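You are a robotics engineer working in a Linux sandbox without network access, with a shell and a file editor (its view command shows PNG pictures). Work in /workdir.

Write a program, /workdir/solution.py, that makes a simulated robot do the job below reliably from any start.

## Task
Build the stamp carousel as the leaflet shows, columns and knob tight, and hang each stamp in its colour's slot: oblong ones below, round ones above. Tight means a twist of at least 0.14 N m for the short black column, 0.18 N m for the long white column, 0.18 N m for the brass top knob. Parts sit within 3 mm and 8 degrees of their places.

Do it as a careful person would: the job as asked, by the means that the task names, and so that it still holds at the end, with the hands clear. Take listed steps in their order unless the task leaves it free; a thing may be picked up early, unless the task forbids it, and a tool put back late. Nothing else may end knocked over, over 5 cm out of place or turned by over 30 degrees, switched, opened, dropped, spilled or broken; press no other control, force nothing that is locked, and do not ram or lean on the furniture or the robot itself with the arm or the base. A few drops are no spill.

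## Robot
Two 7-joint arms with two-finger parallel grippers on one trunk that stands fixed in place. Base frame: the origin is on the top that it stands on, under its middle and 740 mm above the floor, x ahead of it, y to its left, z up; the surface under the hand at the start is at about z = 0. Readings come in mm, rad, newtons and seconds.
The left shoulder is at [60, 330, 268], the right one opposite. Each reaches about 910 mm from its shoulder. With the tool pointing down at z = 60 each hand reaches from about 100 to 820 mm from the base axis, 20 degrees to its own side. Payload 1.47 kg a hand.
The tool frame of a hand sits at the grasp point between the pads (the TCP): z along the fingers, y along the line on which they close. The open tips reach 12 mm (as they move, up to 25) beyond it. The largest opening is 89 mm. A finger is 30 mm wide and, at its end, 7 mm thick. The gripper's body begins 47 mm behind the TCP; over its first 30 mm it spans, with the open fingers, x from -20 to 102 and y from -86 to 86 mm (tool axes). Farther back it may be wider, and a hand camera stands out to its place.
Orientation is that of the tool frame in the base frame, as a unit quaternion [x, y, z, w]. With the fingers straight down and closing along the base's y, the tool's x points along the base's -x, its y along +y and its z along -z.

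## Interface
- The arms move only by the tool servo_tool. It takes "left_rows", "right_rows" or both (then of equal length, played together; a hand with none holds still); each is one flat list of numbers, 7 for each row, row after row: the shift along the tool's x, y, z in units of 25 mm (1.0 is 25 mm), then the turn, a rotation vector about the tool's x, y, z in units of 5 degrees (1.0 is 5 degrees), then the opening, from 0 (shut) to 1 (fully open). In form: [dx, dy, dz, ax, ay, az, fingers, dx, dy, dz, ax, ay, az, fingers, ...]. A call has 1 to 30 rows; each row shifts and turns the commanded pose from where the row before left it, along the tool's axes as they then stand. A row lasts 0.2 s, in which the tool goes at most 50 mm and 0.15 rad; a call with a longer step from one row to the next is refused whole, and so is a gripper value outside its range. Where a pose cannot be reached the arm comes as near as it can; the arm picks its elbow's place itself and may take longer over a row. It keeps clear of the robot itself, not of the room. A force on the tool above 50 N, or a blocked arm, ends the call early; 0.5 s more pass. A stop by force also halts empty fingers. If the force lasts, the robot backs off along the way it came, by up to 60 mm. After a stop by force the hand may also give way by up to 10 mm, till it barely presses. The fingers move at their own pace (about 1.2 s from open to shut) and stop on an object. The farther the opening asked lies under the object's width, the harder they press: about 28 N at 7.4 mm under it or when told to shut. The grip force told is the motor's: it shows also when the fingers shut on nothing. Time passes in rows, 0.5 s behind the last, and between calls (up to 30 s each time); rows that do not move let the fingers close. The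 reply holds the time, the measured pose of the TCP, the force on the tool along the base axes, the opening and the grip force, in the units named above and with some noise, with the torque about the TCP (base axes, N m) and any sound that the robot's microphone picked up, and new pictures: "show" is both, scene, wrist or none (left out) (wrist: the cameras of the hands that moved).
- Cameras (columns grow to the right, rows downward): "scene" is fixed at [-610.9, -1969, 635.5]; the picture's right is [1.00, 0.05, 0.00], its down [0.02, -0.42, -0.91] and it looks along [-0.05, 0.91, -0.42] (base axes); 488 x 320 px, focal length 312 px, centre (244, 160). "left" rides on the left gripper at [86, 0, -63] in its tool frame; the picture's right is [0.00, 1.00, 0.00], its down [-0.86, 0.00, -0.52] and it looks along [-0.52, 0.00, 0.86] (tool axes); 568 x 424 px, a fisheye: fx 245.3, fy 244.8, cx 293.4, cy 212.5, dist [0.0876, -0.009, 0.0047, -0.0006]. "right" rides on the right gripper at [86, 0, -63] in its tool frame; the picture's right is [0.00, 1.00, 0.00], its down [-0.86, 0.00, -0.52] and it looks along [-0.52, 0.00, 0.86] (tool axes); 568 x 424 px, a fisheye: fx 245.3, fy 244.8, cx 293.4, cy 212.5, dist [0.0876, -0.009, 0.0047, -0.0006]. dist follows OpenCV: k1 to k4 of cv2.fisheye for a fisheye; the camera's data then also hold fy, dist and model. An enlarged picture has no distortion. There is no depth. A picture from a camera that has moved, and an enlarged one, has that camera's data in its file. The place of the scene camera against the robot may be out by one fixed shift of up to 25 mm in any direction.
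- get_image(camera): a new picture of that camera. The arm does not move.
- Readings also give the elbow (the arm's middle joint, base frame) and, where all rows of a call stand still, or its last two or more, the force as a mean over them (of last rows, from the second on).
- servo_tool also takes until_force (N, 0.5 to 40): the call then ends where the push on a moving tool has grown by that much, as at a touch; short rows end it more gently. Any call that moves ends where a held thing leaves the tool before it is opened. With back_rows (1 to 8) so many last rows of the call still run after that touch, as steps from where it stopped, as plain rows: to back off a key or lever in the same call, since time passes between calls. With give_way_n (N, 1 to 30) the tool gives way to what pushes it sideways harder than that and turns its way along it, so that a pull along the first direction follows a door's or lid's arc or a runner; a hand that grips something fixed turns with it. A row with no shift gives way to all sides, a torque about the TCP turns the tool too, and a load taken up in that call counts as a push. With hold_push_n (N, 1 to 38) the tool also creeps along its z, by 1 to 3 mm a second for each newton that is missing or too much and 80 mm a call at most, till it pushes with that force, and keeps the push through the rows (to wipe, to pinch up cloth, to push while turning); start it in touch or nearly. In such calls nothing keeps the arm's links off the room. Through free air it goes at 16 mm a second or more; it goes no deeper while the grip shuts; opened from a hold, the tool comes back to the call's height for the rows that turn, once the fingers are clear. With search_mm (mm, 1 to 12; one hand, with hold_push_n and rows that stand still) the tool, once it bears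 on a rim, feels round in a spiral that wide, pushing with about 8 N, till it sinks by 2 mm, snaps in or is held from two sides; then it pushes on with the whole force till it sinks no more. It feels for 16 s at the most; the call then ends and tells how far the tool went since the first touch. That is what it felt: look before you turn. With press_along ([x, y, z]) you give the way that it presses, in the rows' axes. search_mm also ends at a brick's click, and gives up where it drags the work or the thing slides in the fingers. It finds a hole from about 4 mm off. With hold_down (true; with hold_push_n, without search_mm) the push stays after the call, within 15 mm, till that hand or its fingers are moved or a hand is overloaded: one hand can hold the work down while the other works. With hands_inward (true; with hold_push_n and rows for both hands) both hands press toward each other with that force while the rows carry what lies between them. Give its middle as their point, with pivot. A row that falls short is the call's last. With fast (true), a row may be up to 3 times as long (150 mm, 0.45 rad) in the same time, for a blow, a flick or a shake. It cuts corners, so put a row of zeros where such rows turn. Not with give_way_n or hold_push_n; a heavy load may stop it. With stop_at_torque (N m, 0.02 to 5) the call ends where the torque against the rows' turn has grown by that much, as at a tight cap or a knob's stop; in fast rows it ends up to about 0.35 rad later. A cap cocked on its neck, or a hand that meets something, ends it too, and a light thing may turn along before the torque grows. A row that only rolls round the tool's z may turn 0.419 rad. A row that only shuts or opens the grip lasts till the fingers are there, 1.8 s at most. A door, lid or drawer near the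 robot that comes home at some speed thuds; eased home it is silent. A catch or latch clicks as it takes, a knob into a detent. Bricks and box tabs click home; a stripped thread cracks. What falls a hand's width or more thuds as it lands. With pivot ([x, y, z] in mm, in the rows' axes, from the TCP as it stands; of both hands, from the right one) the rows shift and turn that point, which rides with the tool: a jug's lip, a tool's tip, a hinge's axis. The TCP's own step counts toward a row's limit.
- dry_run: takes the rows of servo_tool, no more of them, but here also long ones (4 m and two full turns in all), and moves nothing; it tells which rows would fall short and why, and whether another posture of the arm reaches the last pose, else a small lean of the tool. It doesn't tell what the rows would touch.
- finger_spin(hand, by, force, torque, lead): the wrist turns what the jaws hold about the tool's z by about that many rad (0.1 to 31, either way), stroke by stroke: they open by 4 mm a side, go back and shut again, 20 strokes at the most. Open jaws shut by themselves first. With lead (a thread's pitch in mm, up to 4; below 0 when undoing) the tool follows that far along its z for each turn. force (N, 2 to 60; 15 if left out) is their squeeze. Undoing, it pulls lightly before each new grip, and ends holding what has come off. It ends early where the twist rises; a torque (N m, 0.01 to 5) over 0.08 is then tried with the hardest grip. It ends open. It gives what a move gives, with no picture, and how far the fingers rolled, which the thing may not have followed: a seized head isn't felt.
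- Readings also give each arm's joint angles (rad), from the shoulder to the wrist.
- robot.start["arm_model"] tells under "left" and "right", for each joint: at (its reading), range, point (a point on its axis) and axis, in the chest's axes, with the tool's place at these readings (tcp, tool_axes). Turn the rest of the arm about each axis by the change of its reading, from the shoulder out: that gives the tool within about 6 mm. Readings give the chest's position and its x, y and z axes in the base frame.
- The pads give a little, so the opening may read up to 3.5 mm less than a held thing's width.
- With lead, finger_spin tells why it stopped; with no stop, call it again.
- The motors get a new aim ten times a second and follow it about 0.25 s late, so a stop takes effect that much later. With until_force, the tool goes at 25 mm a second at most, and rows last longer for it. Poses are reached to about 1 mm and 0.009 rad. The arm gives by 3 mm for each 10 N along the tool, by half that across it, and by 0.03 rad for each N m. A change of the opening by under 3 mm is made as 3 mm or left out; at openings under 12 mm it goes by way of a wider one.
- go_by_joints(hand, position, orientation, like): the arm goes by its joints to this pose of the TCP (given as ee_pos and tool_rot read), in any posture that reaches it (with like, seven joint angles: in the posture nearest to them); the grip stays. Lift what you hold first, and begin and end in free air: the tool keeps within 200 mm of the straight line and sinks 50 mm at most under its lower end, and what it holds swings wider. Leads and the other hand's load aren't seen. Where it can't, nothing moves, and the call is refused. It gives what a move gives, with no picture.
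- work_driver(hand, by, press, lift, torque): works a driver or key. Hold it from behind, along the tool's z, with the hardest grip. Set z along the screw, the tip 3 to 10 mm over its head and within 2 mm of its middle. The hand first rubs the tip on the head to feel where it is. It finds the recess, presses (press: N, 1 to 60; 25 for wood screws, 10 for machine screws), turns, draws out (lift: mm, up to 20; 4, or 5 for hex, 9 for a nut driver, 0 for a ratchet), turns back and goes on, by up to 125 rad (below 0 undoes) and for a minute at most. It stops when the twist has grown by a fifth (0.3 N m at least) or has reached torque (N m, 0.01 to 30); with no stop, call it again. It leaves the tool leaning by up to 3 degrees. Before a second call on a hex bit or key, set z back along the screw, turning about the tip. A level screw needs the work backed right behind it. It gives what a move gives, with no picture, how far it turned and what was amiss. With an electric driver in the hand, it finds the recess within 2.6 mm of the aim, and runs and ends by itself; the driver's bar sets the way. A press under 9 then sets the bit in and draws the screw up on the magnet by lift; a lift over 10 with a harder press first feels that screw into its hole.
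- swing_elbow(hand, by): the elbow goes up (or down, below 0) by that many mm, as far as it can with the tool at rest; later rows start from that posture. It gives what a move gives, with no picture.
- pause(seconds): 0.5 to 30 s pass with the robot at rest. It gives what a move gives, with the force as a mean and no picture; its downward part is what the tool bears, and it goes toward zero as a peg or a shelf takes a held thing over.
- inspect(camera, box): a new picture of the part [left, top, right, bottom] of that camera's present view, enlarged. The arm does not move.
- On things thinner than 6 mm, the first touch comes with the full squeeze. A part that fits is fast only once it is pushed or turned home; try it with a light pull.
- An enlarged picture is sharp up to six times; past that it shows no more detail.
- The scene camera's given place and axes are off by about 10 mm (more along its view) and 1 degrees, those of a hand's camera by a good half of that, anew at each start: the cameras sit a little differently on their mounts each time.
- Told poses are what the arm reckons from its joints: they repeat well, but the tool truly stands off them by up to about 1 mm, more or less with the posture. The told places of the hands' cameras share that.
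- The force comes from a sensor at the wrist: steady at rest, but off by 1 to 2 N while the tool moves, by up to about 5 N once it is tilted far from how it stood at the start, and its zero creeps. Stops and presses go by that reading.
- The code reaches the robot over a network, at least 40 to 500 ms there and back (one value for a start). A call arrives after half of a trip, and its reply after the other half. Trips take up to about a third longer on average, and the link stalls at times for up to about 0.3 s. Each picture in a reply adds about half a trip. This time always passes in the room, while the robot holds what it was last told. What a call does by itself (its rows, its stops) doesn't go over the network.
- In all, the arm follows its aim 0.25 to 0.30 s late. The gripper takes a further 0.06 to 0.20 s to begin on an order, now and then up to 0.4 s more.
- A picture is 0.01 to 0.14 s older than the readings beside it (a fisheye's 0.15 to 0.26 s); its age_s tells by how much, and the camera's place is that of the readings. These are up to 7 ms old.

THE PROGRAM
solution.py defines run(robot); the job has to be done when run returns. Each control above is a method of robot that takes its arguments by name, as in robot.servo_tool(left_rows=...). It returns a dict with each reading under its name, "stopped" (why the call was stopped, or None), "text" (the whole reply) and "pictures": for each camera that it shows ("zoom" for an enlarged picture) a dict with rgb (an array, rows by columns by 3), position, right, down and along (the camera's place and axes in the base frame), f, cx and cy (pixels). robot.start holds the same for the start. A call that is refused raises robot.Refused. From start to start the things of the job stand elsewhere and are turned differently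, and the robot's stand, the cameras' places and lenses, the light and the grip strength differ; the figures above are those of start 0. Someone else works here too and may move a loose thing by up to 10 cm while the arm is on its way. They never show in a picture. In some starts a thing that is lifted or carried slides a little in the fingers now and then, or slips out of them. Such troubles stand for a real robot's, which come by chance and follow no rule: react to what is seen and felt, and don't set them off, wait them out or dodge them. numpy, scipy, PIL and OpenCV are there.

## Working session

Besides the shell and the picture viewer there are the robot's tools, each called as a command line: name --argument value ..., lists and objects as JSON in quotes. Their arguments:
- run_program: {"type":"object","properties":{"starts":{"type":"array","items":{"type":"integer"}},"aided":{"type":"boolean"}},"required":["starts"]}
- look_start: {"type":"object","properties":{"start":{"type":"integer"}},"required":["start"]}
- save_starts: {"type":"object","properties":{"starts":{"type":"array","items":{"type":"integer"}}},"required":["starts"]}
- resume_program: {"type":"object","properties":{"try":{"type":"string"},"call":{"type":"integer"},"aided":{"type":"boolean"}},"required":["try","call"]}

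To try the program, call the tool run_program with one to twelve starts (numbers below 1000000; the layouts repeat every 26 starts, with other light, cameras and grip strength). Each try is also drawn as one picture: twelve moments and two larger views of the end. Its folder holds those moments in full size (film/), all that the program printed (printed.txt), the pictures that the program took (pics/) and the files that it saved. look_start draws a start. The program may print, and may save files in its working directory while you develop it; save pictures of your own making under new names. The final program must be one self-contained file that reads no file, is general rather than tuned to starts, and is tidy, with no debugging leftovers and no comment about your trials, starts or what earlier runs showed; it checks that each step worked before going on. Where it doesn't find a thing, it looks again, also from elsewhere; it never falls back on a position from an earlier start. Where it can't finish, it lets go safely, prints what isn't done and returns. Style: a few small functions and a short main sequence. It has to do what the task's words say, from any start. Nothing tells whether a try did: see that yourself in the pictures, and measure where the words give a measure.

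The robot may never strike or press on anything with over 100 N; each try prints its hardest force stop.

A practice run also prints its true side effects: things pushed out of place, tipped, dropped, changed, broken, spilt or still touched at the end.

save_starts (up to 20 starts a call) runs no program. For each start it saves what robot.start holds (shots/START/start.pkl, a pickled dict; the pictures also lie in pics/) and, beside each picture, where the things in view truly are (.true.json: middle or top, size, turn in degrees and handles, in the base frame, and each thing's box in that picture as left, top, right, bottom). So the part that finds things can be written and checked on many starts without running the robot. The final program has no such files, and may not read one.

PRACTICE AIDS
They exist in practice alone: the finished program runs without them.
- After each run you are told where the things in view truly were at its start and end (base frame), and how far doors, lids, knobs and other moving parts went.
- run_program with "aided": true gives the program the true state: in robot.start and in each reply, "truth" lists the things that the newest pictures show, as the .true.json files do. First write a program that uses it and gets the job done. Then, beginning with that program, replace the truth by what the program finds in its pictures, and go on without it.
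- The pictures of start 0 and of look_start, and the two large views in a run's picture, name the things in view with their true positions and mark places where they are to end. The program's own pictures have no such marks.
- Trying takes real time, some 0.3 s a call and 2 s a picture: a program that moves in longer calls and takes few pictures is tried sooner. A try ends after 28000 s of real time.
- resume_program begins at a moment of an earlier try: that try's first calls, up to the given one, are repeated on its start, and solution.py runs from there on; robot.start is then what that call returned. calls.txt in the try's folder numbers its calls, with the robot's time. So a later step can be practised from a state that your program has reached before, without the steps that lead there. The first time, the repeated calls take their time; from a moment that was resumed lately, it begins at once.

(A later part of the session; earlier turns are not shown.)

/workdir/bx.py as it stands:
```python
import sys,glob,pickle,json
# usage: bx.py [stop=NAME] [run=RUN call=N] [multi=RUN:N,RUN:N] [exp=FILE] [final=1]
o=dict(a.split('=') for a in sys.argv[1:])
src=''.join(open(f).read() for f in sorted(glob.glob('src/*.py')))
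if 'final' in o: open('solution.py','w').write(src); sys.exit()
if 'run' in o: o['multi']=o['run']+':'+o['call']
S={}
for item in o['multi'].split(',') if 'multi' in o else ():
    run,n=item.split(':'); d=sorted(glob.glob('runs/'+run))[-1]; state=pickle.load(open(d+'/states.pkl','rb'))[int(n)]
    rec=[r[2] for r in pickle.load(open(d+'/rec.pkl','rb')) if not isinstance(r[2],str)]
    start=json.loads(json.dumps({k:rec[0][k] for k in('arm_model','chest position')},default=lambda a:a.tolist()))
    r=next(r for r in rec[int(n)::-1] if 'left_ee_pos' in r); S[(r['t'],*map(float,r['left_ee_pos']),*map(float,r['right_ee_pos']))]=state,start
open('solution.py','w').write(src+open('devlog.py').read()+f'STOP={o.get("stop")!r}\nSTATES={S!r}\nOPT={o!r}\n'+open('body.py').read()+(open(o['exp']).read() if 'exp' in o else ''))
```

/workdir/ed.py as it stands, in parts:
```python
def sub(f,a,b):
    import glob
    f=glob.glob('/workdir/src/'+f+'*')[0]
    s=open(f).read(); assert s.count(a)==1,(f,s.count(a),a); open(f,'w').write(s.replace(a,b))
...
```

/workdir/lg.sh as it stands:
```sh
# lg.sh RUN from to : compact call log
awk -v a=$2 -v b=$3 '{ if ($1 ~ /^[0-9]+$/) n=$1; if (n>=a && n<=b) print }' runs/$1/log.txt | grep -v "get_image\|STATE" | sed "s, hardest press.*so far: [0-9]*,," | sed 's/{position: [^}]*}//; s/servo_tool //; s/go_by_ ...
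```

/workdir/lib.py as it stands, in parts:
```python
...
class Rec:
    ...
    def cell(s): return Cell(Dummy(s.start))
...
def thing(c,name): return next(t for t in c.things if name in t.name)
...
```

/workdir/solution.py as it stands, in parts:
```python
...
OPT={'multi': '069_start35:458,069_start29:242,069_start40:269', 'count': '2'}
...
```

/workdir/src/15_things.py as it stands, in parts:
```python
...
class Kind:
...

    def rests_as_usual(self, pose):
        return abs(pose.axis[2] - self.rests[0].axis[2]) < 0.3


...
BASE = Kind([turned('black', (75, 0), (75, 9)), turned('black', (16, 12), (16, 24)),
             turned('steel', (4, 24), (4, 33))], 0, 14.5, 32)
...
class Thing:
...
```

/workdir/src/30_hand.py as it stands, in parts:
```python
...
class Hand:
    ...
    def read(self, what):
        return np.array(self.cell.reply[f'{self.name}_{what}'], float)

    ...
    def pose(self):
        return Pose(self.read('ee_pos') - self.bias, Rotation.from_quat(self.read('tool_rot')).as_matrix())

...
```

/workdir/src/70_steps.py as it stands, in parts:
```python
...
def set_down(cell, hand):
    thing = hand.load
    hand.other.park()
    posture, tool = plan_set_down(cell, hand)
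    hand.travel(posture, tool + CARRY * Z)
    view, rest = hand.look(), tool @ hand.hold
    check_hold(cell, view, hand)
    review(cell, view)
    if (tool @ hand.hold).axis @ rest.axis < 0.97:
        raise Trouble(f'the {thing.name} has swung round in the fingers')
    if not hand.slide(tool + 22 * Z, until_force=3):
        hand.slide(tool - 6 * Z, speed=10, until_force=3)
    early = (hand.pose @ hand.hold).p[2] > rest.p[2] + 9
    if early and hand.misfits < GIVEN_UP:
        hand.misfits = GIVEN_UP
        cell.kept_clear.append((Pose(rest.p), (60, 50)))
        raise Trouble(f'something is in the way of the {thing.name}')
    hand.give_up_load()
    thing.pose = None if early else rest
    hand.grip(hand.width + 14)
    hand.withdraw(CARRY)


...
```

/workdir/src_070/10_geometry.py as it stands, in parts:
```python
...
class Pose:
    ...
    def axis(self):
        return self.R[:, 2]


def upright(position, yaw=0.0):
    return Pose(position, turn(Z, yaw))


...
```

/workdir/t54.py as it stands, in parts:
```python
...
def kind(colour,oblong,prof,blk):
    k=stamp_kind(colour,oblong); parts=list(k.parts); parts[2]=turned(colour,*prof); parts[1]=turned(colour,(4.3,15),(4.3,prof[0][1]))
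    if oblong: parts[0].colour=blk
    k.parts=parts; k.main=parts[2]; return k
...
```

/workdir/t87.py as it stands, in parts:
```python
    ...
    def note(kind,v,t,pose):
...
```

```bash
cd /workdir && cat src/30_hand.py; cat body.py; cat ed.py
```

```text
# ---------------------------------------------------------------- the hands

SWEEP = np.array([600, 600, 350, 450, 250, 300, 110])  # mm that a hand may travel for a radian of each joint
BERTH = 13  # the room that the robot asks for round its links
LEEWAY = 18  # extra room between the links and the furniture, as the elbow picks its own place
STILL = np.zeros(3), np.zeros(3)


def shortest_path(costs, free):
    """The cheapest chain of nodes from node 0 to node 1 whose legs are all free, or None."""
    while True:
        path, before = [1], dijkstra(costs, indices=0, return_predecessors=True)[1]
        if before[1] < 0:
            return None
        while path[0]:
            path.insert(0, before[path[0]])
        blocked = next((leg for leg in zip(path, path[1:]) if not free(*leg)), None)
        if blocked is None:
            return path
        costs[blocked] = np.inf


class Hand:
    """One arm with its gripper and camera."""

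    def __init__(self, cell, name):
        self.cell, self.name = cell, name
        self.arm = Kinematics(cell.reply['arm_model'][name], np.array(cell.reply['chest position']))
        self.side = np.sign(self.arm.shoulder[1])
        self.bias = np.zeros(3)  # by which this arm's readings differ from the first one's
        self.mount = np.zeros(6)  # by how much the camera sits shifted and turned
        self.table_colour = np.float32([150, 140, 115])
        self.aim, self.opening = self.pose, self.width
        self.load, self.hold = None, None  # the thing held, and its pose in the tool frame
        self.misfits = 0  # how often the load, held as it is, would not go into its place
        self.rest = None  # the posture in which it waits
        self.goal, self.barred = self.q, []  # the posture last gone to, and those that have led nowhere

    def read(self, what):
        return np.array(self.cell.reply[f'{self.name}_{what}'], float)

    @property
    def pose(self):
        return Pose(self.read('ee_pos') - self.bias, Rotation.from_quat(self.read('tool_rot')).as_matrix())

    @property
    def q(self):
        return self.read('joint angles')

    @property
    def width(self):
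        return float(self.read('grip_width'))

    @property
    def other(self):
        return next(hand for hand in self.cell.hands if hand is not self)

    def end_balls(self):
        balls = hand_balls(round(self.width))
        return np.vstack([balls, placed(self.hold, self.load.kind.balls)]) if self.load else balls

    def balls(self):
        tool, near, far = self.arm.body(self.q)
        return np.vstack([near, far, placed(tool, self.end_balls())])

    def berth(self, q=None, end=None):
        """The balls that the other arm has to keep out of."""
        tool, near, far = self.arm.body(self.q if q is None else q)
        end = placed(tool, self.end_balls() if end is None else end)
        return np.vstack([near + [0, 0, 0, BERTH], far + [0, 0, 0, BERTH + 7], end])

    def screens(self):
        """The parts of the robot that may stand in this hand's pictures, as solids."""
        tool, half, tip = self.pose, self.width / 2, fingertip(self.width)
        gripper = [(tool.nudged([0, side * (half + out), tip - back]), size) for side in (1, -1)
                   for out, back, size in [(4, 5, (16, 4, 6)), (7.5, 30, (16, 7.5, 21)), (23, 62, (18, 19, 14))]]
        gripper.append((tool.nudged([0, 0, -66]), (24, 50, 20)))
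        balls = np.vstack([self.arm.body(self.q)[1], self.other.balls()])
        return gripper + [(Pose([x, y, z]), (r, r)) for x, y, z, r in balls if r > 12 and z - r < tool.p[2] + 60]

    def look(self):
        self.cell.call('pause', seconds=0.5)
        return View(self, self.cell.call('get_image', camera=self.name)['pictures'][self.name])

    def gap(self, q, solids, end, rival):
        """The room that a posture leaves to the solids, the arm itself and the balls round the other arm."""
        tool, near, far = self.arm.body(q)
        links, end = np.vstack([near[-4:], far]), placed(tool, end)
        return min(solids.gap(np.vstack([links + [0, 0, 0, LEEWAY], end])).min(),
                   ball_gap(np.vstack([links, end]), rival), ball_gap(np.vstack([far[-5:], end]), near) - BERTH)

    def strain(self, q):
        """By how much a posture falls short of the room that the elbow needs in a straight move."""
        elbow = self.arm.body(q)[2][:5]
        return max(0, 8 - self.cell.solids().gap(elbow).min(), 300 * (0.03 - self.arm.slack(q)))

    def reach(self, poses, solids, end, margin, rival=None):
        """A posture at the first pose from which the others can be gone through with that margin, or None."""
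        if any(solids.gap(placed(pose, end)).min() < margin for pose in poses[::-1]):
            return None
        rival = self.other.berth(self.other.rest) if rival is None else rival
        failed = [q for q in self.barred if alike(self.arm.chain(q)[0], poses[0])]
        for first in self.arm.postures(poses[0]) if len(failed) < 2 else ():
            if any(np.abs(first - q).max() < 0.3 for q in failed):
                continue
            q = first
            for pose in poses:
                before, q = q, self.arm.solve(pose, q)
                if (not self.arm.allows(q) or self.arm.slack(q) < min(0.12, 0.02 * margin)
                        or np.abs(q - before).max() > 2 or self.gap(q, solids, end, rival) < margin):
                    break
            else:
                return first
        return None

    def route(self, goal, margin):
        """Postures that lead to the goal by straight moves of the joints, or None; near its ends the margin shrinks."""
        solids, end, rival, start = self.cell.solids(), self.end_balls(), self.other.berth(), self.q
        slack = [min(margin, self.gap(q, solids, end, rival) - 1.5) for q in (start, goal)]
        nodes = []
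        for share in (0, 0.5, 1):
            q = start + share * (goal - start)
            nodes += [q + lift * np.array([0, -1, 0, 0, 0, np.cos(q[4]), 0]) for lift in (0.15, 0.4)]
            tool = self.arm.chain(q)[0]
            facing = bearing(tool.p - self.arm.shoulder)
            nodes += [self.arm.solve(tool + lift * Z, q) for lift in (60, 160)]
            nodes += [self.arm.folded(facing, roll, lean) for roll in {start[6], goal[6], q[6]} for lean in (0.75, 1)]

        def usable(q):
            return (self.arm.allows(q) and self.arm.ahead(q) > 85 and self.arm.chain(q)[0].p[2] > 120
                    and self.gap(q, solids, end, rival) > margin)

        nodes = [start, goal, *filter(usable, nodes)]

        @lru_cache(None)
        def free(i, j):
            count = int(np.abs(nodes[j] - nodes[i]) @ SWEEP / 25) + 3
            way, steps = np.linspace(nodes[i], nodes[j], count), np.arange(count)
            tips = np.array([self.arm.chain(q)[0].p for q in way])
            if tips[:, 2].min() < min(tips[0, 2], tips[-1, 2]) - 35:
                return False
            rise = (steps - count / 6).clip(0)
            first, last = slack[0] if i == 0 else margin, slack[1] if j == 1 else margin
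            need = np.minimum(first + rise, last + rise[::-1]).clip(None, margin)
            coarse_first = sorted(steps[1:-1], key=lambda k: k % 5)
            return all(self.gap(way[k], solids, end, rival) >= need[k] for k in coarse_first)

        for _ in range(6):
            costs = cdist(nodes, nodes, 'chebyshev') + 0.8
            path = shortest_path(costs, free)
            if path:
                return [nodes[k] for k in path[1:]]
            tries = [nodes[k] + RANDOM.normal(0, [0.3, 0.3, 0.3, 0.3, 0.2, 0.3, 0.8]) for k in (0, 1, -1) * 15]
            nodes += [q for q in tries if usable(q)][:12]
        return None

    def swing(self, q, pose=None, splits=3):
        """Goes straight to a posture, in halves if need be."""
        start, pose = self.q, pose or self.arm.chain(q)[0]
        strays = np.linalg.norm(self.arm.chain((start + q) / 2)[0].p - (self.pose.p + pose.p) / 2) > 120
        reply = None if strays else self.cell.call(
            'go_by_joints', hand=self.name, position=(pose.p + self.bias).tolist(), like=q.tolist(),
            orientation=Rotation.from_matrix(pose.R).as_quat().tolist())
        if reply:
            self.aim = self.pose if reply['stopped'] else pose
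            self.feel()
            if reply['stopped']:
                raise Trouble(reply['stopped'])
            if np.abs(self.q - q).max() > 0.9:
                raise NoWay(f'the {self.name} arm has taken another posture')
        elif splits:
            self.swing((start + q) / 2, None, splits - 1)
            self.swing(q, pose, splits - 1)
        else:
            raise NoWay(f'the {self.name} arm finds no way')

    def travel(self, goal, pose=None):
        """Goes to a posture, and to the pose meant by it, round everything that is known."""
        self.goal = goal
        try:
            route = self.route(goal, 18) or self.route(goal, 9)
            if not route:
                raise NoWay(f'there is no free way for the {self.name} arm')
            for q in route[:-1]:
                self.swing(q)
            self.swing(goal, pose)
        except NoWay:
            self.barred.append(goal)
            raise

    def park(self):
        if np.abs(self.q - self.rest).max() > 0.3:
            self.travel(self.rest)

    def rows(self, rows, **options):
        """Plays rows of (shift in mm, turn in rad) along the tool's axes; tells whether they were cut short."""
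        flat = [float(v) for shift, spin in rows
                for v in (*np.divide(shift, 25), *np.degrees(spin) / 5, min(1, self.opening / FULL_OPENING))]
        reply = self.cell.call('servo_tool', **{self.name + '_rows': flat}, **options)
        for shift, spin in rows:
            self.aim = self.aim.nudged(shift, spin)
        beyond = not reply or 'out of reach' in reply['text']
        if beyond and options:
            self.barred.append(self.goal)
        short = beyond or bool(reply['stopped'])
        if short or options.keys() - {'until_force'}:
            self.aim = self.pose
        self.feel()
        return short

    def slide(self, target, speed=150, **options):
        """Moves the tool on a straight line; tells whether it was stopped on the way."""
        start, q = self.aim, self.arm.solve(target, self.q)
        if q is not None and self.strain(q) > self.strain(self.q) + 0.5:
            raise NoWay(f'there is no room for the {self.name} elbow')
        shift, spin = target.p - start.p, rotvec(start.R.T @ target.R)
        count = int(max(np.linalg.norm(shift) / (0.2 * speed), np.linalg.norm(spin) / 0.1)) + 1
        rows = [((start.R @ from_rotvec(spin * k / count)).T @ shift / count, spin / count) for k in range(count)]
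        return any(self.rows(rows[k:k + 30], **options) for k in range(0, count, 30))

    def withdraw(self, distance):
        """Draws the hand back along its fingers, or else straight up."""
        for target in (self.aim.nudged([0, 0, -distance]), self.aim + distance * Z):
            with suppress(NoWay):
                return self.slide(target)

    def ease(self):
        """Gives way to what the load is pressed against, as the arm would otherwise spring forward later."""
        for _ in range(3):
            if np.linalg.norm(self.read('contact_force')) > 3:
                self.slide(self.aim + 0.3 * self.read('contact_force'))

    def grip(self, opening):
        self.opening = opening
        self.rows([STILL])

    def feel(self):
        """Notices when the load has slipped out of the fingers."""
        if self.load and self.width < 14:
            thing, self.load = self.load, None
            thing.last_seen = self.pose @ self.hold
            raise Trouble(f'the {thing.name} slipped out of the fingers')

    def close_on(self, thing, pose, width, excess=3):
        """Shuts the fingers on a thing, which they centre and square up between them."""
        self.grip(0)
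        if not width - 5 < self.width < width + excess:
            raise Trouble(f'the fingers did not close well on the {thing.name}')
        hold, level = self.pose.inverse() @ pose, thing.kind.tips * Z
        self.load = thing
        squared = Pose(hold @ level * [1, 0, 1], frame(hold.axis * [1, 0, 1], hold.R[:, 0])).nudged(-level)
        self.hold = squared if abs(hold.axis[1]) < 0.7 else hold
        thing.pose, thing.last_seen, thing.seated, thing.play, self.misfits = None, pose, False, 0, 0

    def give_up_load(self):
        thing, self.load = self.load, None
        thing.pose = thing.last_seen = self.pose @ self.hold


import builtins as _b
_states={}
def _P(p): return None if p is None else (p.p.tolist(),p.R.tolist())
def _U(p): return None if p is None else Pose(p[0],np.array(p[1]))
def dump(c):
    return dict(middle=c.middle.tolist(),leaflet=None if c.leaflet is None else c.leaflet.tolist(),shaken=c.shaken,wound=float(c.wound),
      things=[(_P(t.pose),_P(t.last_seen),bool(t.seated),bool(t.tight),float(t.label)) for t in c.things],
      hands=[(h.bias.tolist(),h.mount.tolist(),h.table_colour.tolist(),_P(h.aim),float(h.opening),h.load and c.things.index(h.load),_P(h.hold),h.rest.tolist()) for h in c.hands])
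def undump(c,s):
    c.middle=np.array(s['middle']); c.leaflet=np.array(s.get('leaflet') or c.middle+[219,-20,0]); c.shaken=s["shaken"]; c.wound=s.get("wound",0)
    for t,(a,b,d,e,f) in zip(c.things,s['things']): t.pose,t.last_seen,t.seated,t.tight,t.label=_U(a),_U(b),d,e,f
    for h,(a,b,tc,d,e,f,g,i) in zip(c.hands,s['hands']):
        h.bias,h.mount,h.table_colour,h.aim,h.opening,h.load,h.hold,h.rest=np.array(a),np.array(b),np.float32(tc),_U(d),e,f and c.things[f],_U(g),np.array(i)
def _hook(robot):
    G=globals(); note=robot.note; quiet=[0]
    def step(name,text):
        f=G[name]
        def g(*a):
            note('==',name,text(*a)); return f(*a)
        G[name]=g
    step('take',lambda c,p:f'{p.thing.name} {p.hand.name} at {p.thing.pose.p} open {p.opening} hold axis {p.hold.axis.round(2).tolist()} d {np.degrees(p.hold.inverse().yaw):.0f}')
    for n in('hand_over','set_down','seat'): step(n,lambda c,h,*a:f'{h.load.name} {h.name}')
    step('locate',lambda c,t:t.name); step('find_label',lambda c,t:t.name); step('check_seat',lambda c,h,t:t.name)
    step('set_right',lambda c,p,*a:f'{p.thing.name} {p.hand.name} hold axis {p.hold.axis.round(2).tolist()} d {np.degrees(p.hold.inverse().yaw):.0f}')
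    for n in('find_carousel','check_all','leave','back_off'): step(n,lambda c:'')
    for n in('candidates','base_in'):
        def hush(*a,f=G[n]):
            quiet[0]+=1
            try: return f(*a)
            finally: quiet[0]-=1
        G[n]=hush
    f0=fit
    def fit_(views,thing,pose,screens,freedom,axes=np.eye(3),*a,**k):
        p,q=f0(views,thing,pose,screens,freedom,axes,*a,**k)
        if not quiet[0]:
            m=thing.kind.main.middle
            note(f'fit {_sys._getframe(1).f_code.co_name} {thing.name} q{q:.2f} d{(p@m-pose@m)@axes} w{np.degrees(rotvec(p.R@pose.R.T)@axes)} at{p.p}')
            _states[robot.n,len(_states)]=('fit',_sys._getframe(1).f_code.co_name,thing.name,_P(pose),_P(p),q,robot.npic,dump(views[0].hand.cell))
        return p,q
    G['fit']=fit_
    h0=check_hold
    def check_hold_(cell,view,hand):
        a=hand.hold; d=dump(cell); quiet[0]+=1
        try: h0(cell,view,hand)
        finally: quiet[0]-=1
        b=hand.hold; t=hand.load; m=t.kind.main.middle; q=f0([view],t,hand.pose@b,cell.screens(t),IN_HAND,hand.pose.R,(1.5,))[1]
        note(f'fit check_hold {t.name} q{q:.2f} d{b@m-a@m} w{np.degrees(rotvec(b.R@a.R.T))} at{(hand.pose@b).p}')
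        _states[robot.n,len(_states)]=('fit','check_hold',t.name,_P(hand.pose@a),_P(hand.pose@b),q,robot.npic,d)
    G['check_hold']=check_hold_
    s0=search
    def search_(cell,views,lowest):
        lost=cell.lost(); finds=s0(cell,views,lowest); len(lost)>5 and note('leaflet',cell.leaflet is not None and cell.leaflet-cell.middle)
        for t in lost: note('search',t.name,'LOST' if not t.pose else f'{t.pose.p} ax{t.pose.axis} yaw {np.degrees(t.pose.yaw):.0f} lab {t.label:.1f}',' '.join('%.2f%s'%(r,'*' if t.pose and apart(p.p,t.pose.p)<1e-6 else '') for r,th,p in sorted(finds,key=lambda f:-f[0]) if th is t))
        return finds
    G['search']=search_
    a0=advance
    def advance_(cell,thing):
        _states[robot.n]=dump(cell); note('STATE',robot.n); t0=_time.process_time()
        if thing.name==STOP: raise SystemExit
        a0(cell,thing)
    G['advance']=advance_
    st0=see_to; done=[0]
    def see_to_(cell,thing):
        was=thing.seated; st0(cell,thing); ok=thing.seated; done[0]+=not was
        if done[0]>=int(OPT.get('count',999)): _b.print('STOP after',thing.name,ok); raise SystemExit
        return ok
    G['see_to']=see_to_
    def print_(*a,**k):
        if k: return _b.print(*a,**k)
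        'slipped' in a[0] and 'exp' in OPT or _b.print(f'[{robot.n}]',*[str(x).replace('Trying again: the ','') for x in a]); note('!!',*a); quiet.append(str(a))
        if sum('nowhere' in x for x in quiet[1:])>5: raise SystemExit
    G['print']=print_
_run=run
def run(robot):
    r=robot.start; STATE=None
    if STATES:
        STATE,START=STATES[min(STATES,key=lambda k:np.abs(np.r_[r.get('t',0),r['left_ee_pos'],r['right_ee_pos']]-k).sum())]
        robot.start=dict(START,**robot.start)
    globals()['ROBOT']=robot=Logged(robot)
    _hook(robot)
    if STATE: globals()['survey']=lambda cell:undump(cell,STATE)
    try: _run(robot)
    except SystemExit: pass
    except Exception as e: robot.note(_tb.format_exc()); _b.print('CRASH',repr(e)[:200])
    finally: robot.close(); _pickle.dump(_states,open('states.pkl','wb'))
def sub(f,a,b):
    import glob
    f=glob.glob('/workdir/src/'+f+'*')[0]
    s=open(f).read(); assert s.count(a)==1,(f,s.count(a),a); open(f,'w').write(s.replace(a,b))
def cut(f,a,b,new):
    import glob
    f=glob.glob('/workdir/src/'+f+'*')[0]; s=open(f).read(); i=s.index(a); j=s.index(b,i) if b else len(s); open(f,'w').write(s[:i]+new+s[j:])
```

```bash
cd /workdir && PYTHONPATH=. python3 - <<'E'
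from ed import *
sub('70',"""    thing.pose = None if early else rest
""","""    thing.pose = rest if thing.kind.stays(rest) and not early else None
""")
sub('15',"""    def rests_as_usual(self, pose):
""","""    def stays(self, pose):
        \"\"\"Whether it keeps that pose on the table when it is let go.\"\"\"
        return any(abs(pose.axis[2] - rest.axis[2]) < 0.07 and abs(pose.p[2] - rest.p[2]) < 3 for rest in self.rests)

    def rests_as_usual(self, pose):
""")
E
cat > skew.py <<'E'

# ======== experiment: the small disc ends askew the first time
_job=job_list
def job_list(base):
    things=_job(base); things[11].seat=upright(90*Z,np.radians(float(OPT['skew']))); return things
_unscrew=unscrew
def unscrew(cell,hand):
    cell.things[12].seat=upright(90*Z,np.radians(6.5)); ROBOT.note('== unscrew'); _unscrew(cell,hand)
E
ls runs | tail -40 | tr '\n' ' '; cat st.sh; for r in runs/06[4-9]*; do [ -f $r/states.pkl ] && echo $r $(sh st.sh $(basename $r) | grep -m1 'take small' | cut -c1-70); done
```

```text
061_start279 062_start273 063_start263 064_start273 065_start312 065_start313 065_start314 065_start316 065_start317 065_start320 065_start322 065_start323 065_start325 065_start330 065_start333 065_start336 066_start322 067_start336 068_start322 069_start29 069_start32 069_start33 069_start35 069_start38 069_start40 070_start400 070_start401 070_start402 070_start403 070_start404 070_start405 070_start406 070_start407 070_start408 070_start409 070_start410 070_start411 071_start29 072_start40 073_start35 # st.sh RUN : state number before the first take of each thing
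awk '/# STATE/{n=$3} /# == take/{k=$4" "$5; if(!(k in s)){s[k]=1; printf "%s:%s  ", k, n}} END{print ""}' runs/$1/log.txt
runs/064_start273
runs/065_start312
runs/065_start313
runs/065_start314
runs/065_start316
runs/065_start317
runs/065_start320
runs/065_start322
runs/065_start323
runs/065_start325
runs/065_start330
runs/065_start333
runs/065_start336
runs/066_start322
runs/067_start336
runs/068_start322
runs/069_start29
runs/069_start32
runs/069_start33
runs/069_start35
runs/069_start38
runs/069_start40
```

```bash
cd /workdir && for r in 065_start312 065_start313 065_start314 065_start316 065_start317; do echo $r $(sh st.sh $r | grep -o 'small disc:[0-9]*') $(grep -m1 -c . runs/$r/printed.txt); done; python3 -c "
import lib
" ; grep -n "def job_list" -A10 src/15_things.py | head -3; python3 - <<'E'
src=''.join(open(f).read() for f in sorted(__import__('glob').glob('/workdir/src/*.py')))
exec(src)
b=Thing('base',BASE); print([(k,t.name) for k,t in enumerate(job_list(b))][10:14])
E
```

```text
065_start312 small disc:423 1
065_start313 small disc:470 1
065_start314 small disc:455 1
065_start316 small disc:471 1
065_start317 small disc:647 1
153:def job_list(base):
154-    """The things to be fitted, in the leaflet's order. The discs are put on ahead by what tightening drags them."""
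155-    short = Thing('short black column', column_kind('black', 62), base, Pose(24 * Z), twist=0.14)
[(10, 'black oblong stamp'), (11, 'small disc'), (12, 'brass knob'), (13, 'red round stamp')]
```

```bash
cd /workdir && python3 bx.py multi=065_start312:423,065_start313:470 exp=skew.py skew=19 "stop=white round stamp"
```

```text
(no output)
```

resume_program --try "065_start312" --call 423

```text
start 312: the program ran to its end; ended at 2290 s after 242 calls; force stops 0; side effects: none; picture: runs/074_start312/film.png
truly, at the start (base frame, mm): large slotted disc middle [194.0, 517.0, 8.0], turned -128.0 degrees; red oblong stamp middle [79.0, 60.0, 33.0], turned -107.0 degrees; orange oblong stamp middle [349.0, -295.0, 33.0], turned -59.0 degrees; yellow oblong stamp middle [367.0, -161.0, 33.0], turned 12.0 degrees; green oblong stamp middle [427.0, 137.0, 33.0], turned 111.0 degrees; teal oblong stamp middle [129.0, -18.0, 33.0], turned 89.0 degrees; blue oblong stamp middle [422.0, -30.0, 33.0], turned 171.0 degrees; purple oblong stamp middle [484.0, 156.0, 33.0], turned 71.0 degrees; black oblong stamp middle [360.0, -6.0, 33.0], turned 145.0 degrees; small slotted disc middle [516.0, 570.0, 8.0], turned -177.0 degrees; red round stamp middle [418.0, 49.0, 33.0], turned 71.0 degrees; white round stamp middle [451.0, -136.0, 33.0], turned 93.0 degrees; green round stamp middle [254.0, -218.0, 33.0], turned 131.0 degrees; yellow round stamp middle [97.0, -235.0, 33.0], turned -36.0 degrees; blue round stamp middle [139.0, 100.0, 33.0], turned 73.0 degrees; black round stamp middle [238.0, -161.0, 33.0], turned -39.0 degrees
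truly, at the end (base frame, mm): large slotted disc middle [318.0, 162.0, 94.0], turned -80.0 degrees; red oblong stamp middle [331.0, 86.0, 79.0], turned -38.0 degrees; orange oblong stamp middle [378.0, 118.0, 79.0], turned 39.0 degrees; yellow oblong stamp middle [395.0, 174.0, 79.0], turned 47.0 degrees; green oblong stamp middle [364.0, 225.0, 79.0], turned 91.0 degrees; blue oblong stamp middle [255.0, 207.0, 79.0], turned -171.0 degrees; purple oblong stamp middle [242.0, 149.0, 79.0], turned -130.0 degrees; black oblong stamp middle [273.0, 98.0, 79.0], turned -87.0 degrees; small slotted disc middle [318.0, 162.0, 184.0], turned -72.0 degrees; red round stamp middle [334.0, 116.0, 169.0], turned 37.0 degrees; white round stamp middle [451.0, -136.0, 33.0], turned 93.0 degrees; green round stamp middle [254.0, -218.0, 33.0], turned 131.0 degrees; yellow round stamp middle [97.0, -235.0, 33.0], turned -36.0 degrees; blue round stamp middle [139.0, 100.0, 33.0], turned 73.0 degrees; black round stamp middle [238.0, -161.0, 33.0], turned -39.0 degrees; long white column middle [318.0, 162.0, 151.0], turned 101.0 degrees
truly, parts that move: first tall cupboard door turns from 0 (shut) to 90 (open) degrees: 0 at the start, 0 to 0 on the way, 0 at the end
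[98] brass knob does not come off.
[159] brass knob does not come off.
[205] small disc is nowhere to be seen.
```

```bash
cd /workdir && W=230 sh lg.sh 074_start312 30 215 | cut -c1-230 | head -120
```

```text
31 956.7 go L  p[318.5,161.5,320.3] F[-0.3,-0.1,0.0] w45.1 dq0.02 j[0.56,-0.58,0.02,2.3,0.01,1.42,-0.79]
34 960.8 go L  p[318.5,161.4,320.0] F[-0.4,-0.1,0.1] w45.1 dq0.03 j[0.55,-0.58,0.02,2.31,0.01,1.42,0.77]
37 964.9 go L  p[318.5,161.4,319.9] F[-0.5,-0.2,0.1] w45.1 dq0.01 j[0.57,-0.58,0.0,2.31,0.0,1.42,2.35]
# fit settle small disc q0.65 d[0.3 0.1 0. ] w[ 0.   0.  -0.1] at[318.7 161.4 176. ]
# fit find_carousel large disc q0.52 d[ 1.  -0.5  0. ] w[0.  0.  0.9] at[319.7 161.   86. ]
# fit find_carousel small disc q0.65 d[-1.   0.5  0. ] w[ 0.   0.  -0.9] at[318.7 161.4 176. ]
# == take brass knob right at [325.7 -78.6   0. ] open 50 hold axis [0.0, 0.0, -1.0] d 26
40 971.3 go L  p[228.6,445.5,379.8] F[-0.2,-0.1,0.1] w45.1 dq0.02 j[-0.58,-0.9,-0.01,2.3,-0.01,1.74,0.01]
41 972.5 R {n:1,o:50} p[262.3,-329.3,379.7] F[-0.3,-0.4,0.0] w49.6
42 974.6 go R  p[323.8,-78.1,109.5] F[-0.2,-0.3,0.1] w49.6 dq0.02 j[0.75,-0.16,0.02,2.59,0.0,0.71,0.01]
# fit check_target brass knob q0.74 d[0.3 0.5 0. ] w[0. 0. 0.] at[326.  -78.1   0. ]
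45 977.0 R {n:1,d:[0.6,-0.1,0.0],o:50} p[324.0,-77.2,110.4] F[-0.3,-0.4,0.0] w49.6
46 980.6 R {uf:3,n:3,d:[0.0,-0.0,74.0],o:50} p[323.7,-78.3,35.8] F[-0.2,-0.3,0.0] w49.6
# fit check_target brass knob q0.72 d[ 0.3 -0.1  0. ] w[0. 0. 0.] at[326.3 -78.2   0. ]
49 983.5 R {n:1,o:0} p[323.7,-78.3,36.0] F[-0.4,-0.3,0.3] w31.6
50 985.0 R {n:4,d:[0.0,0.0,-85.0],o:0} p[323.1,-77.9,120.5] F[-0.6,-0.9,-1.8] w31.6
# == seat brass knob right
51 986.5 go R  p[323.9,24.8,260.4] F[-0.1,-0.4,-1.3] w31.6 dq0.11 j[0.8,-0.11,0.13,2.07,0.02,1.18,-0.01]
52 987.9 go R  p[316.2,161.9,277.9] F[-0.3,-0.5,-1.8] w31.6 dq0.04 j[1.06,0.26,0.04,1.56,-0.01,1.31,0.01]
# fit check_hold brass knob q0.64 d[ 0.  -0.2  0. ] w[-0. -0.  0.] at[318.6 161.8 242.1]
# fit check_carousel small disc q0.68 d[ 0.3 -0.1  0. ] w[ 0.   0.  -0.1] at[319.  161.4 176. ]
55 990.5 R {n:1,d:[-0.0,0.2,-0.0],o:0} p[316.3,161.7,278.1] F[-0.4,-0.5,-1.5] w31.6
56 992.6 R {uf:3,n:2,d:[-0.1,0.0,36.0],o:0} p[316.3,161.2,242.2] F[-0.2,-0.3,-1.5] w31.6
57 994.5 R {uf:3,n:10,d:[-0.1,0.0,15.0],o:0} p[317.7,161.5,235.5] F[2.5,0.2,-1.8] w31.6 TOUCH6
58 996.5 R {n:7,d:[0.0,-0.0,0.2],o:0,w:[-0.0,-0.0,34.0]} p[317.6,161.4,235.3] F[3.9,2.5,-2.7] w31.6
59 998.1 R {uf:3,n:9,d:[0.0,-0.0,-8.0],o:0} p[317.7,161.6,235.3] F[1.1,0.1,-0.5] w31.6 TOUCH5
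60 1062.9 finger_spin R {by:31,force:15,torque:0.25,lead:1.25} p[318.1,161.6,232.7] F[-0.2,-0.3,-0.1] w47.9 j[1.0,0.3,0.1,1.65,-0.04,1.21,2.73] fingers rolled:17.802 strokes:7
61 1127.7 finger_spin R {by:31,force:15,torque:0.25,lead:1.25} p[318.1,161.5,229.9] F[-0.3,-0.3,-0.1] w47.9 j[0.96,0.3,0.14,1.66,-0.04,1.2,2.74] fingers rolled:15.708 strokes:6
62 1164.1 finger_spin R {by:31,force:15,torque:0.25,lead:1.25} p[318.4,161.0,229.4] F[0.0,-0.1,-0.2] w47.9 j[0.62,0.33,0.55,1.66,-0.19,1.21,-0.44] fingers rolled:3.805 strokes:4 stopped:the twist at the wrist rose to the torque as
63 1165.5 R {n:1,o:0} p[318.4,161.0,229.5] F[-0.3,-0.2,0.0] w31.9
64 1166.8 R {n:3,o:0,w:[0.0,0.0,2.0]} p[318.3,161.1,229.5] F[-0.3,0.1,-0.2] w31.9
65 1168.1 R {n:3,o:0,w:[0.0,0.0,2.0]} p[318.3,161.2,229.5] F[0.0,0.0,0.1] w31.6
66 1169.4 R {n:1,o:48} p[318.3,161.2,229.5] F[0.0,-0.1,-0.1] w47.9
# == check_seat brass knob
69 1171.9 R {n:2,d:[0.0,0.0,-48.8],o:48} p[318.1,161.5,278.1] F[-0.1,-0.5,-0.3] w47.9
# fit find_on_carousel brass knob q0.67 d[ 0.   0.6 -0.5] w[ 0.1  0.1 -0. ] at[319.3 161.6 191.5]
# == find_carousel 
70 1172.8 L {n:1,o:46} p[228.9,445.5,379.8] F[-0.3,-0.2,0.2] w45.1
71 1174.0 R {n:3,d:[-0.6,-0.1,-63.6],o:48} p[318.1,161.5,340.6] F[-0.1,-0.2,-0.1] w47.9
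72 1176.5 go R  p[261.6,-329.9,379.3] F[-0.1,-0.2,0.0] w47.9 dq0.01 j[0.0,-0.91,-0.0,2.3,0.0,1.74,0.0]
73 1180.1 go L  p[318.8,161.1,342.1] F[-0.6,-0.5,0.1] w45.1 dq0.04 j[0.61,-0.57,-0.02,2.23,-0.02,1.48,-2.34]
76 1184.2 go L  p[319.2,161.9,342.0] F[-0.6,-0.4,0.1] w45.1 dq0.02 j[0.56,-0.58,0.01,2.24,0.0,1.48,-0.8]
79 1188.2 go L  p[319.3,161.7,341.8] F[-0.5,-0.4,0.2] w45.1 dq0.02 j[0.56,-0.58,0.01,2.24,0.0,1.48,0.78]
82 1192.4 go L  p[319.0,161.4,341.8] F[-0.5,-0.4,0.1] w45.1 dq0.01 j[0.57,-0.58,0.01,2.24,0.0,1.48,2.36]
# fit settle small disc q0.62 d[ 1.1 -0.3  0. ] w[ 0.  0. -8.] at[319.8 161.2 176. ]
# fit find_carousel large disc q0.55 d[-0.9  0.4  0. ] w[ 0.   0.  -0.9] at[319.9 161.2  86. ]
# fit find_carousel small disc q0.64 d[ 0.9 -0.4  0. ] w[0. 0. 1.] at[319.8 161.2 176. ]
# == take brass knob left at [319.8 161.2 192. ] open 50 hold axis [0.0, 0.0, -1.0] d -27
85 1197.2 L {n:1,o:50} p[318.9,161.4,341.8] F[-0.5,-0.4,0.2] w50.4
86 1200.7 go L  p[319.9,161.0,267.2] F[-0.3,-0.2,0.3] w50.4 dq0.03 j[0.61,-0.58,-0.02,2.45,-0.02,1.27,0.02]
# fit check_target brass knob q0.68 d[-0.4 -0.3  0. ] w[0. 0. 0.] at[319.3 160.9 192. ]
89 1203.0 L {n:1,d:[-0.2,0.5,0.0],o:50} p[319.9,161.0,267.1] F[-0.4,-0.1,0.2] w50.4
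90 1205.3 L {uf:3,n:2,d:[-0.0,0.0,38.8],o:50} p[319.3,161.2,228.3] F[-0.6,-0.1,0.2] w50.4
# fit check_target brass knob q0.65 d[ 0.3 -0.1  0. ] w[0. 0. 0.] at[319.6 160.8 192. ]
93 1208.2 L {n:1,o:0} p[319.3,161.3,228.3] F[-0.5,0.0,0.5] w31.9
# == unscrew
94 1277.4 finger_spin L {by:-31,force:15,torque:0.7,lead:-1.25} p[317.6,162.4,231.1] F[-0.5,-0.2,-0.1] w47.9 j[-0.43,-0.88,0.8,2.52,0.6,1.36,2.94] fingers rolled:-16.057 strokes:6
95 1341.7 finger_spin L {by:-31,force:15,torque:0.7,lead:-1.25} p[318.1,162.2,232.7] F[-0.9,-0.4,0.0] w47.9 j[-0.48,-0.92,0.83,2.5,0.63,1.4,2.91] fingers rolled:-12.566 strokes:5
96 1407.1 finger_spin L {by:-31,force:15,torque:0.7,lead:-1.25} p[317.0,160.2,233.6] F[-0.7,-0.3,0.0] w47.9 j[-0.47,-0.9,0.82,2.5,0.62,1.39,2.92] fingers rolled:-12.566 strokes:5
97 1472.8 finger_spin L {by:-31,force:15,torque:0.7,lead:-1.25} p[316.7,160.4,235.0] F[-0.7,-0.3,0.3] w47.9 j[-0.46,-0.91,0.82,2.5,0.61,1.39,2.94] fingers rolled:-12.566 strokes:5
98 1538.7 finger_spin L {by:-31,force:15,torque:0.7,lead:-1.25} p[316.1,159.4,237.0] F[-0.6,-0.4,0.2] w47.9 j[-0.5,-0.94,0.83,2.49,0.64,1.42,2.92] fingers rolled:-12.566 strokes:5
# !! Trying again:the brass knob does not come off.
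# == back_off 
99 1539.8 L {n:2,d:[-0.0,0.0,-40.0],o:48} p[315.5,158.8,277.4] F[-0.8,-0.9,0.5] w47.9
# == find_carousel 
100 1541.1 L {n:3,d:[-0.5,0.8,-73.5],o:48} p[315.0,158.8,350.3] F[-0.7,-0.3,0.2] w47.9
101 1542.0 R {n:1,o:48} p[262.1,-329.5,379.5] F[-0.2,-0.4,0.2] w47.9
102 1548.8 go L  p[319.9,161.3,350.8] F[-0.5,-0.7,0.2] w47.9 dq0.03 j[0.6,-0.57,-0.02,2.21,-0.01,1.5,-2.35]
105 1552.9 go L  p[320.3,161.4,350.5] F[-0.6,-0.5,0.4] w47.9 dq0.02 j[0.56,-0.57,0.01,2.21,0.0,1.5,-0.8]
108 1557.0 go L  p[319.6,161.3,350.3] F[-0.8,-0.4,0.3] w47.9 dq0.00 j[0.57,-0.57,0.0,2.21,0.0,1.5,0.78]
111 1561.0 go L  p[319.8,161.3,350.3] F[-0.8,-0.4,0.2] w47.9 dq0.00 j[0.58,-0.57,0.0,2.21,0.0,1.5,2.35]
# fit settle small disc q0.17 d[-1.   0.7  0. ] w[ 0.   0.  -2.5] at[318.8 161.9 176. ]
# fit find_carousel large disc q0.32 d[-0.5  0.3  0. ] w[0.  0.  0.1] at[318.2 161.8  86. ]
# fit find_carousel small disc q0.38 d[ 0.3 -0.4  0. ] w[ 0.   0.  -0.1] at[318.4 161.4 176. ]
# == take brass knob left at [321.5 164.3 200.7] open 50 hold axis [-0.01, -0.01, -1.0] d -73
114 1567.8 L {n:1,o:50} p[319.9,161.4,350.3] F[-0.9,-0.5,0.1] w50.7
115 1571.3 go L  p[321.5,164.4,275.5] F[-0.7,-0.5,0.2] w50.7 dq0.02 j[0.58,-0.58,-0.01,2.43,-0.01,1.3,0.01]
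# fit check_target brass knob q0.66 d[-0.2 -4.7  0. ] w[0. 0. 0.] at[321.4 159.6 200.7]
118 1573.6 L {n:1,d:[2.4,4.1,0.0],o:50} p[321.5,160.1,275.3] F[-0.8,-0.3,0.5] w50.7
119 1575.9 L {uf:3,n:2,d:[0.0,0.0,38.9],o:50} p[321.6,160.1,236.7] F[-0.8,-0.5,0.5] w50.7
# fit check_target brass knob q0.49 d[ 0.7 -0.8  0. ] w[0. 0. 0.] at[322.  158.8 200.7]
122 1578.2 L {n:1,d:[1.0,0.8,0.0],o:50} p[322.2,158.8,237.0] F[-0.8,-0.5,0.4] w50.7
123 1579.7 L {n:1,o:0} p[322.3,158.9,237.1] F[-0.7,-0.3,0.5] w31.6
124 1648.3 finger_spin L {by:31,force:15,torque:0.25,lead:1.25} p[318.0,161.4,234.9] F[-0.7,-0.7,0.4] w47.9 j[2.09,-1.4,-0.92,2.44,-0.95,1.83,-3.06] fingers rolled:19.722 strokes:7
125 1686.6 finger_spin L {by:31,force:15,torque:0.25,lead:1.25} p[318.2,161.7,234.2] F[-1.0,-0.5,0.3] w47.9 j[1.59,-0.87,-0.79,2.5,-0.6,1.37,-2.04] fingers rolled:5.585 strokes:4 stopped:the twist at the wrist rose to the torque a
126 1688.1 L {n:1,o:0} p[318.2,161.7,234.3] F[-1.1,-0.6,0.5] w31.9
127 1689.4 L {n:3,o:0,w:[0.0,0.0,2.0]} p[318.3,161.7,234.3] F[-1.1,-0.5,0.4] w31.9
128 1690.6 L {n:1,o:48} p[318.2,161.7,234.2] F[-1.0,-0.5,0.4] w47.9
# == check_seat brass knob
131 1693.2 L {n:2,d:[-0.0,0.0,-48.8],o:48} p[317.7,161.4,283.4] F[-0.5,-0.4,0.2] w47.9
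# fit find_on_carousel brass knob q0.67 d[-0.2 -0.1  0.1] w[ 0.1 -0.1 -0. ] at[318.5 161.3 192.1]
# == find_carousel 
132 1694.3 L {n:2,d:[-0.5,0.0,-58.8],o:48} p[317.5,161.5,341.8] F[-0.8,-0.8,0.2] w47.9
133 1695.2 R {n:1,o:48} p[262.1,-329.6,379.5] F[-0.3,-0.1,0.1] w47.9
134 1697.3 go L  p[318.9,161.6,342.1] F[-1.0,-0.8,0.2] w47.9 dq0.01 j[0.59,-0.57,-0.01,2.23,-0.0,1.48,-2.35]
137 1701.3 go L  p[318.8,161.5,342.3] F[-0.7,-0.6,0.4] w47.9 dq0.01 j[0.57,-0.58,0.01,2.24,0.0,1.48,-0.79]
140 1705.4 go L  p[318.8,161.5,342.1] F[-1.0,-0.4,0.4] w47.9 dq0.00 j[0.58,-0.58,0.0,2.24,0.0,1.48,0.78]
143 1709.5 go L  p[318.8,161.6,341.9] F[-0.7,-0.3,0.2] w47.9 dq0.01 j[0.57,-0.58,0.0,2.24,0.0,1.48,2.35]
# fit settle small disc q0.24 d[0.6 0.3 0. ] w[ 0.   0.  -5.8] at[319.  161.7 176. ]
# fit find_carousel large disc q0.46 d[ 0.1 -0.1  0. ] w[0.  0.  1.8] at[318.9 162.   86. ]
# fit find_carousel small disc q0.64 d[-0.1  0.1  0. ] w[ 0.   0.  -1.8] at[318.9 161.6 176. ]
# == take brass knob left at [318.9 161.6 192. ] open 50 hold axis [0.0, 0.0, -1.0] d -54
146 1716.4 L {n:1,o:50} p[318.8,161.6,341.8] F[-0.8,-0.3,0.3] w51.2
147 1720.0 go L  p[318.9,161.6,266.8] F[-1.0,-0.6,0.3] w51.2 dq0.03 j[0.6,-0.58,-0.02,2.45,-0.01,1.27,0.01]
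# fit check_target brass knob q0.72 d[ 0.7 -0.7  0. ] w[0. 0. 0.] at[319.7 160.9 192. ]
150 1722.3 L {n:1,d:[1.0,0.2,0.0],o:50} p[319.5,160.7,266.4] F[-1.0,-0.8,0.2] w51.2
151 1724.5 L {uf:3,n:2,d:[0.0,-0.0,38.8],o:50} p[319.5,161.3,227.2] F[-0.9,-0.6,0.4] w51.2
# fit check_target brass knob q0.67 d[-0.1  0.1  0. ] w[0. 0. 0.] at[319.6 161.  192. ]
154 1727.4 L {n:1,o:0} p[319.5,161.2,227.4] F[-1.1,-0.8,0.6] w31.6
# == unscrew
155 1796.4 finger_spin L {by:-31,force:15,torque:0.7,lead:-1.25} p[318.3,162.3,230.2] F[-0.8,-0.6,0.2] w47.9 j[-0.41,-0.87,0.79,2.52,0.59,1.35,2.94] fingers rolled:-16.057 strokes:6
156 1861.2 finger_spin L {by:-31,force:15,torque:0.7,lead:-1.25} p[316.7,161.9,231.9] F[-0.8,-0.9,0.6] w47.9 j[-0.46,-0.9,0.82,2.51,0.61,1.38,2.92] fingers rolled:-12.566 strokes:5
157 1927.9 finger_spin L {by:-31,force:15,torque:0.7,lead:-1.25} p[317.1,161.3,233.5] F[-1.0,-0.6,0.7] w47.9 j[-0.46,-0.9,0.81,2.5,0.61,1.39,2.92] fingers rolled:-12.566 strokes:5
158 1992.6 finger_spin L {by:-31,force:15,torque:0.7,lead:-1.25} p[317.0,161.7,234.0] F[-1.1,-0.6,0.6] w47.9 j[-0.44,-0.89,0.8,2.51,0.6,1.37,2.94] fingers rolled:-12.566 strokes:5
159 2057.8 finger_spin L {by:-31,force:15,torque:0.7,lead:-1.25} p[316.5,161.4,236.0] F[-1.0,-0.7,0.5] w47.9 j[-0.48,-0.91,0.82,2.49,0.61,1.41,2.92] fingers rolled:-12.566 strokes:5
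# !! Trying again:the brass knob does not come off.
# == back_off 
160 2059.0 L {n:2,d:[0.0,-0.0,-40.0],o:48} p[316.8,161.6,276.1] F[-1.0,-0.5,0.5] w47.9
# == find_carousel 
161 2060.4 L {n:3,d:[-0.0,1.1,-74.4],o:48} p[316.1,161.3,350.5] F[-0.8,-0.5,0.3] w47.9
```

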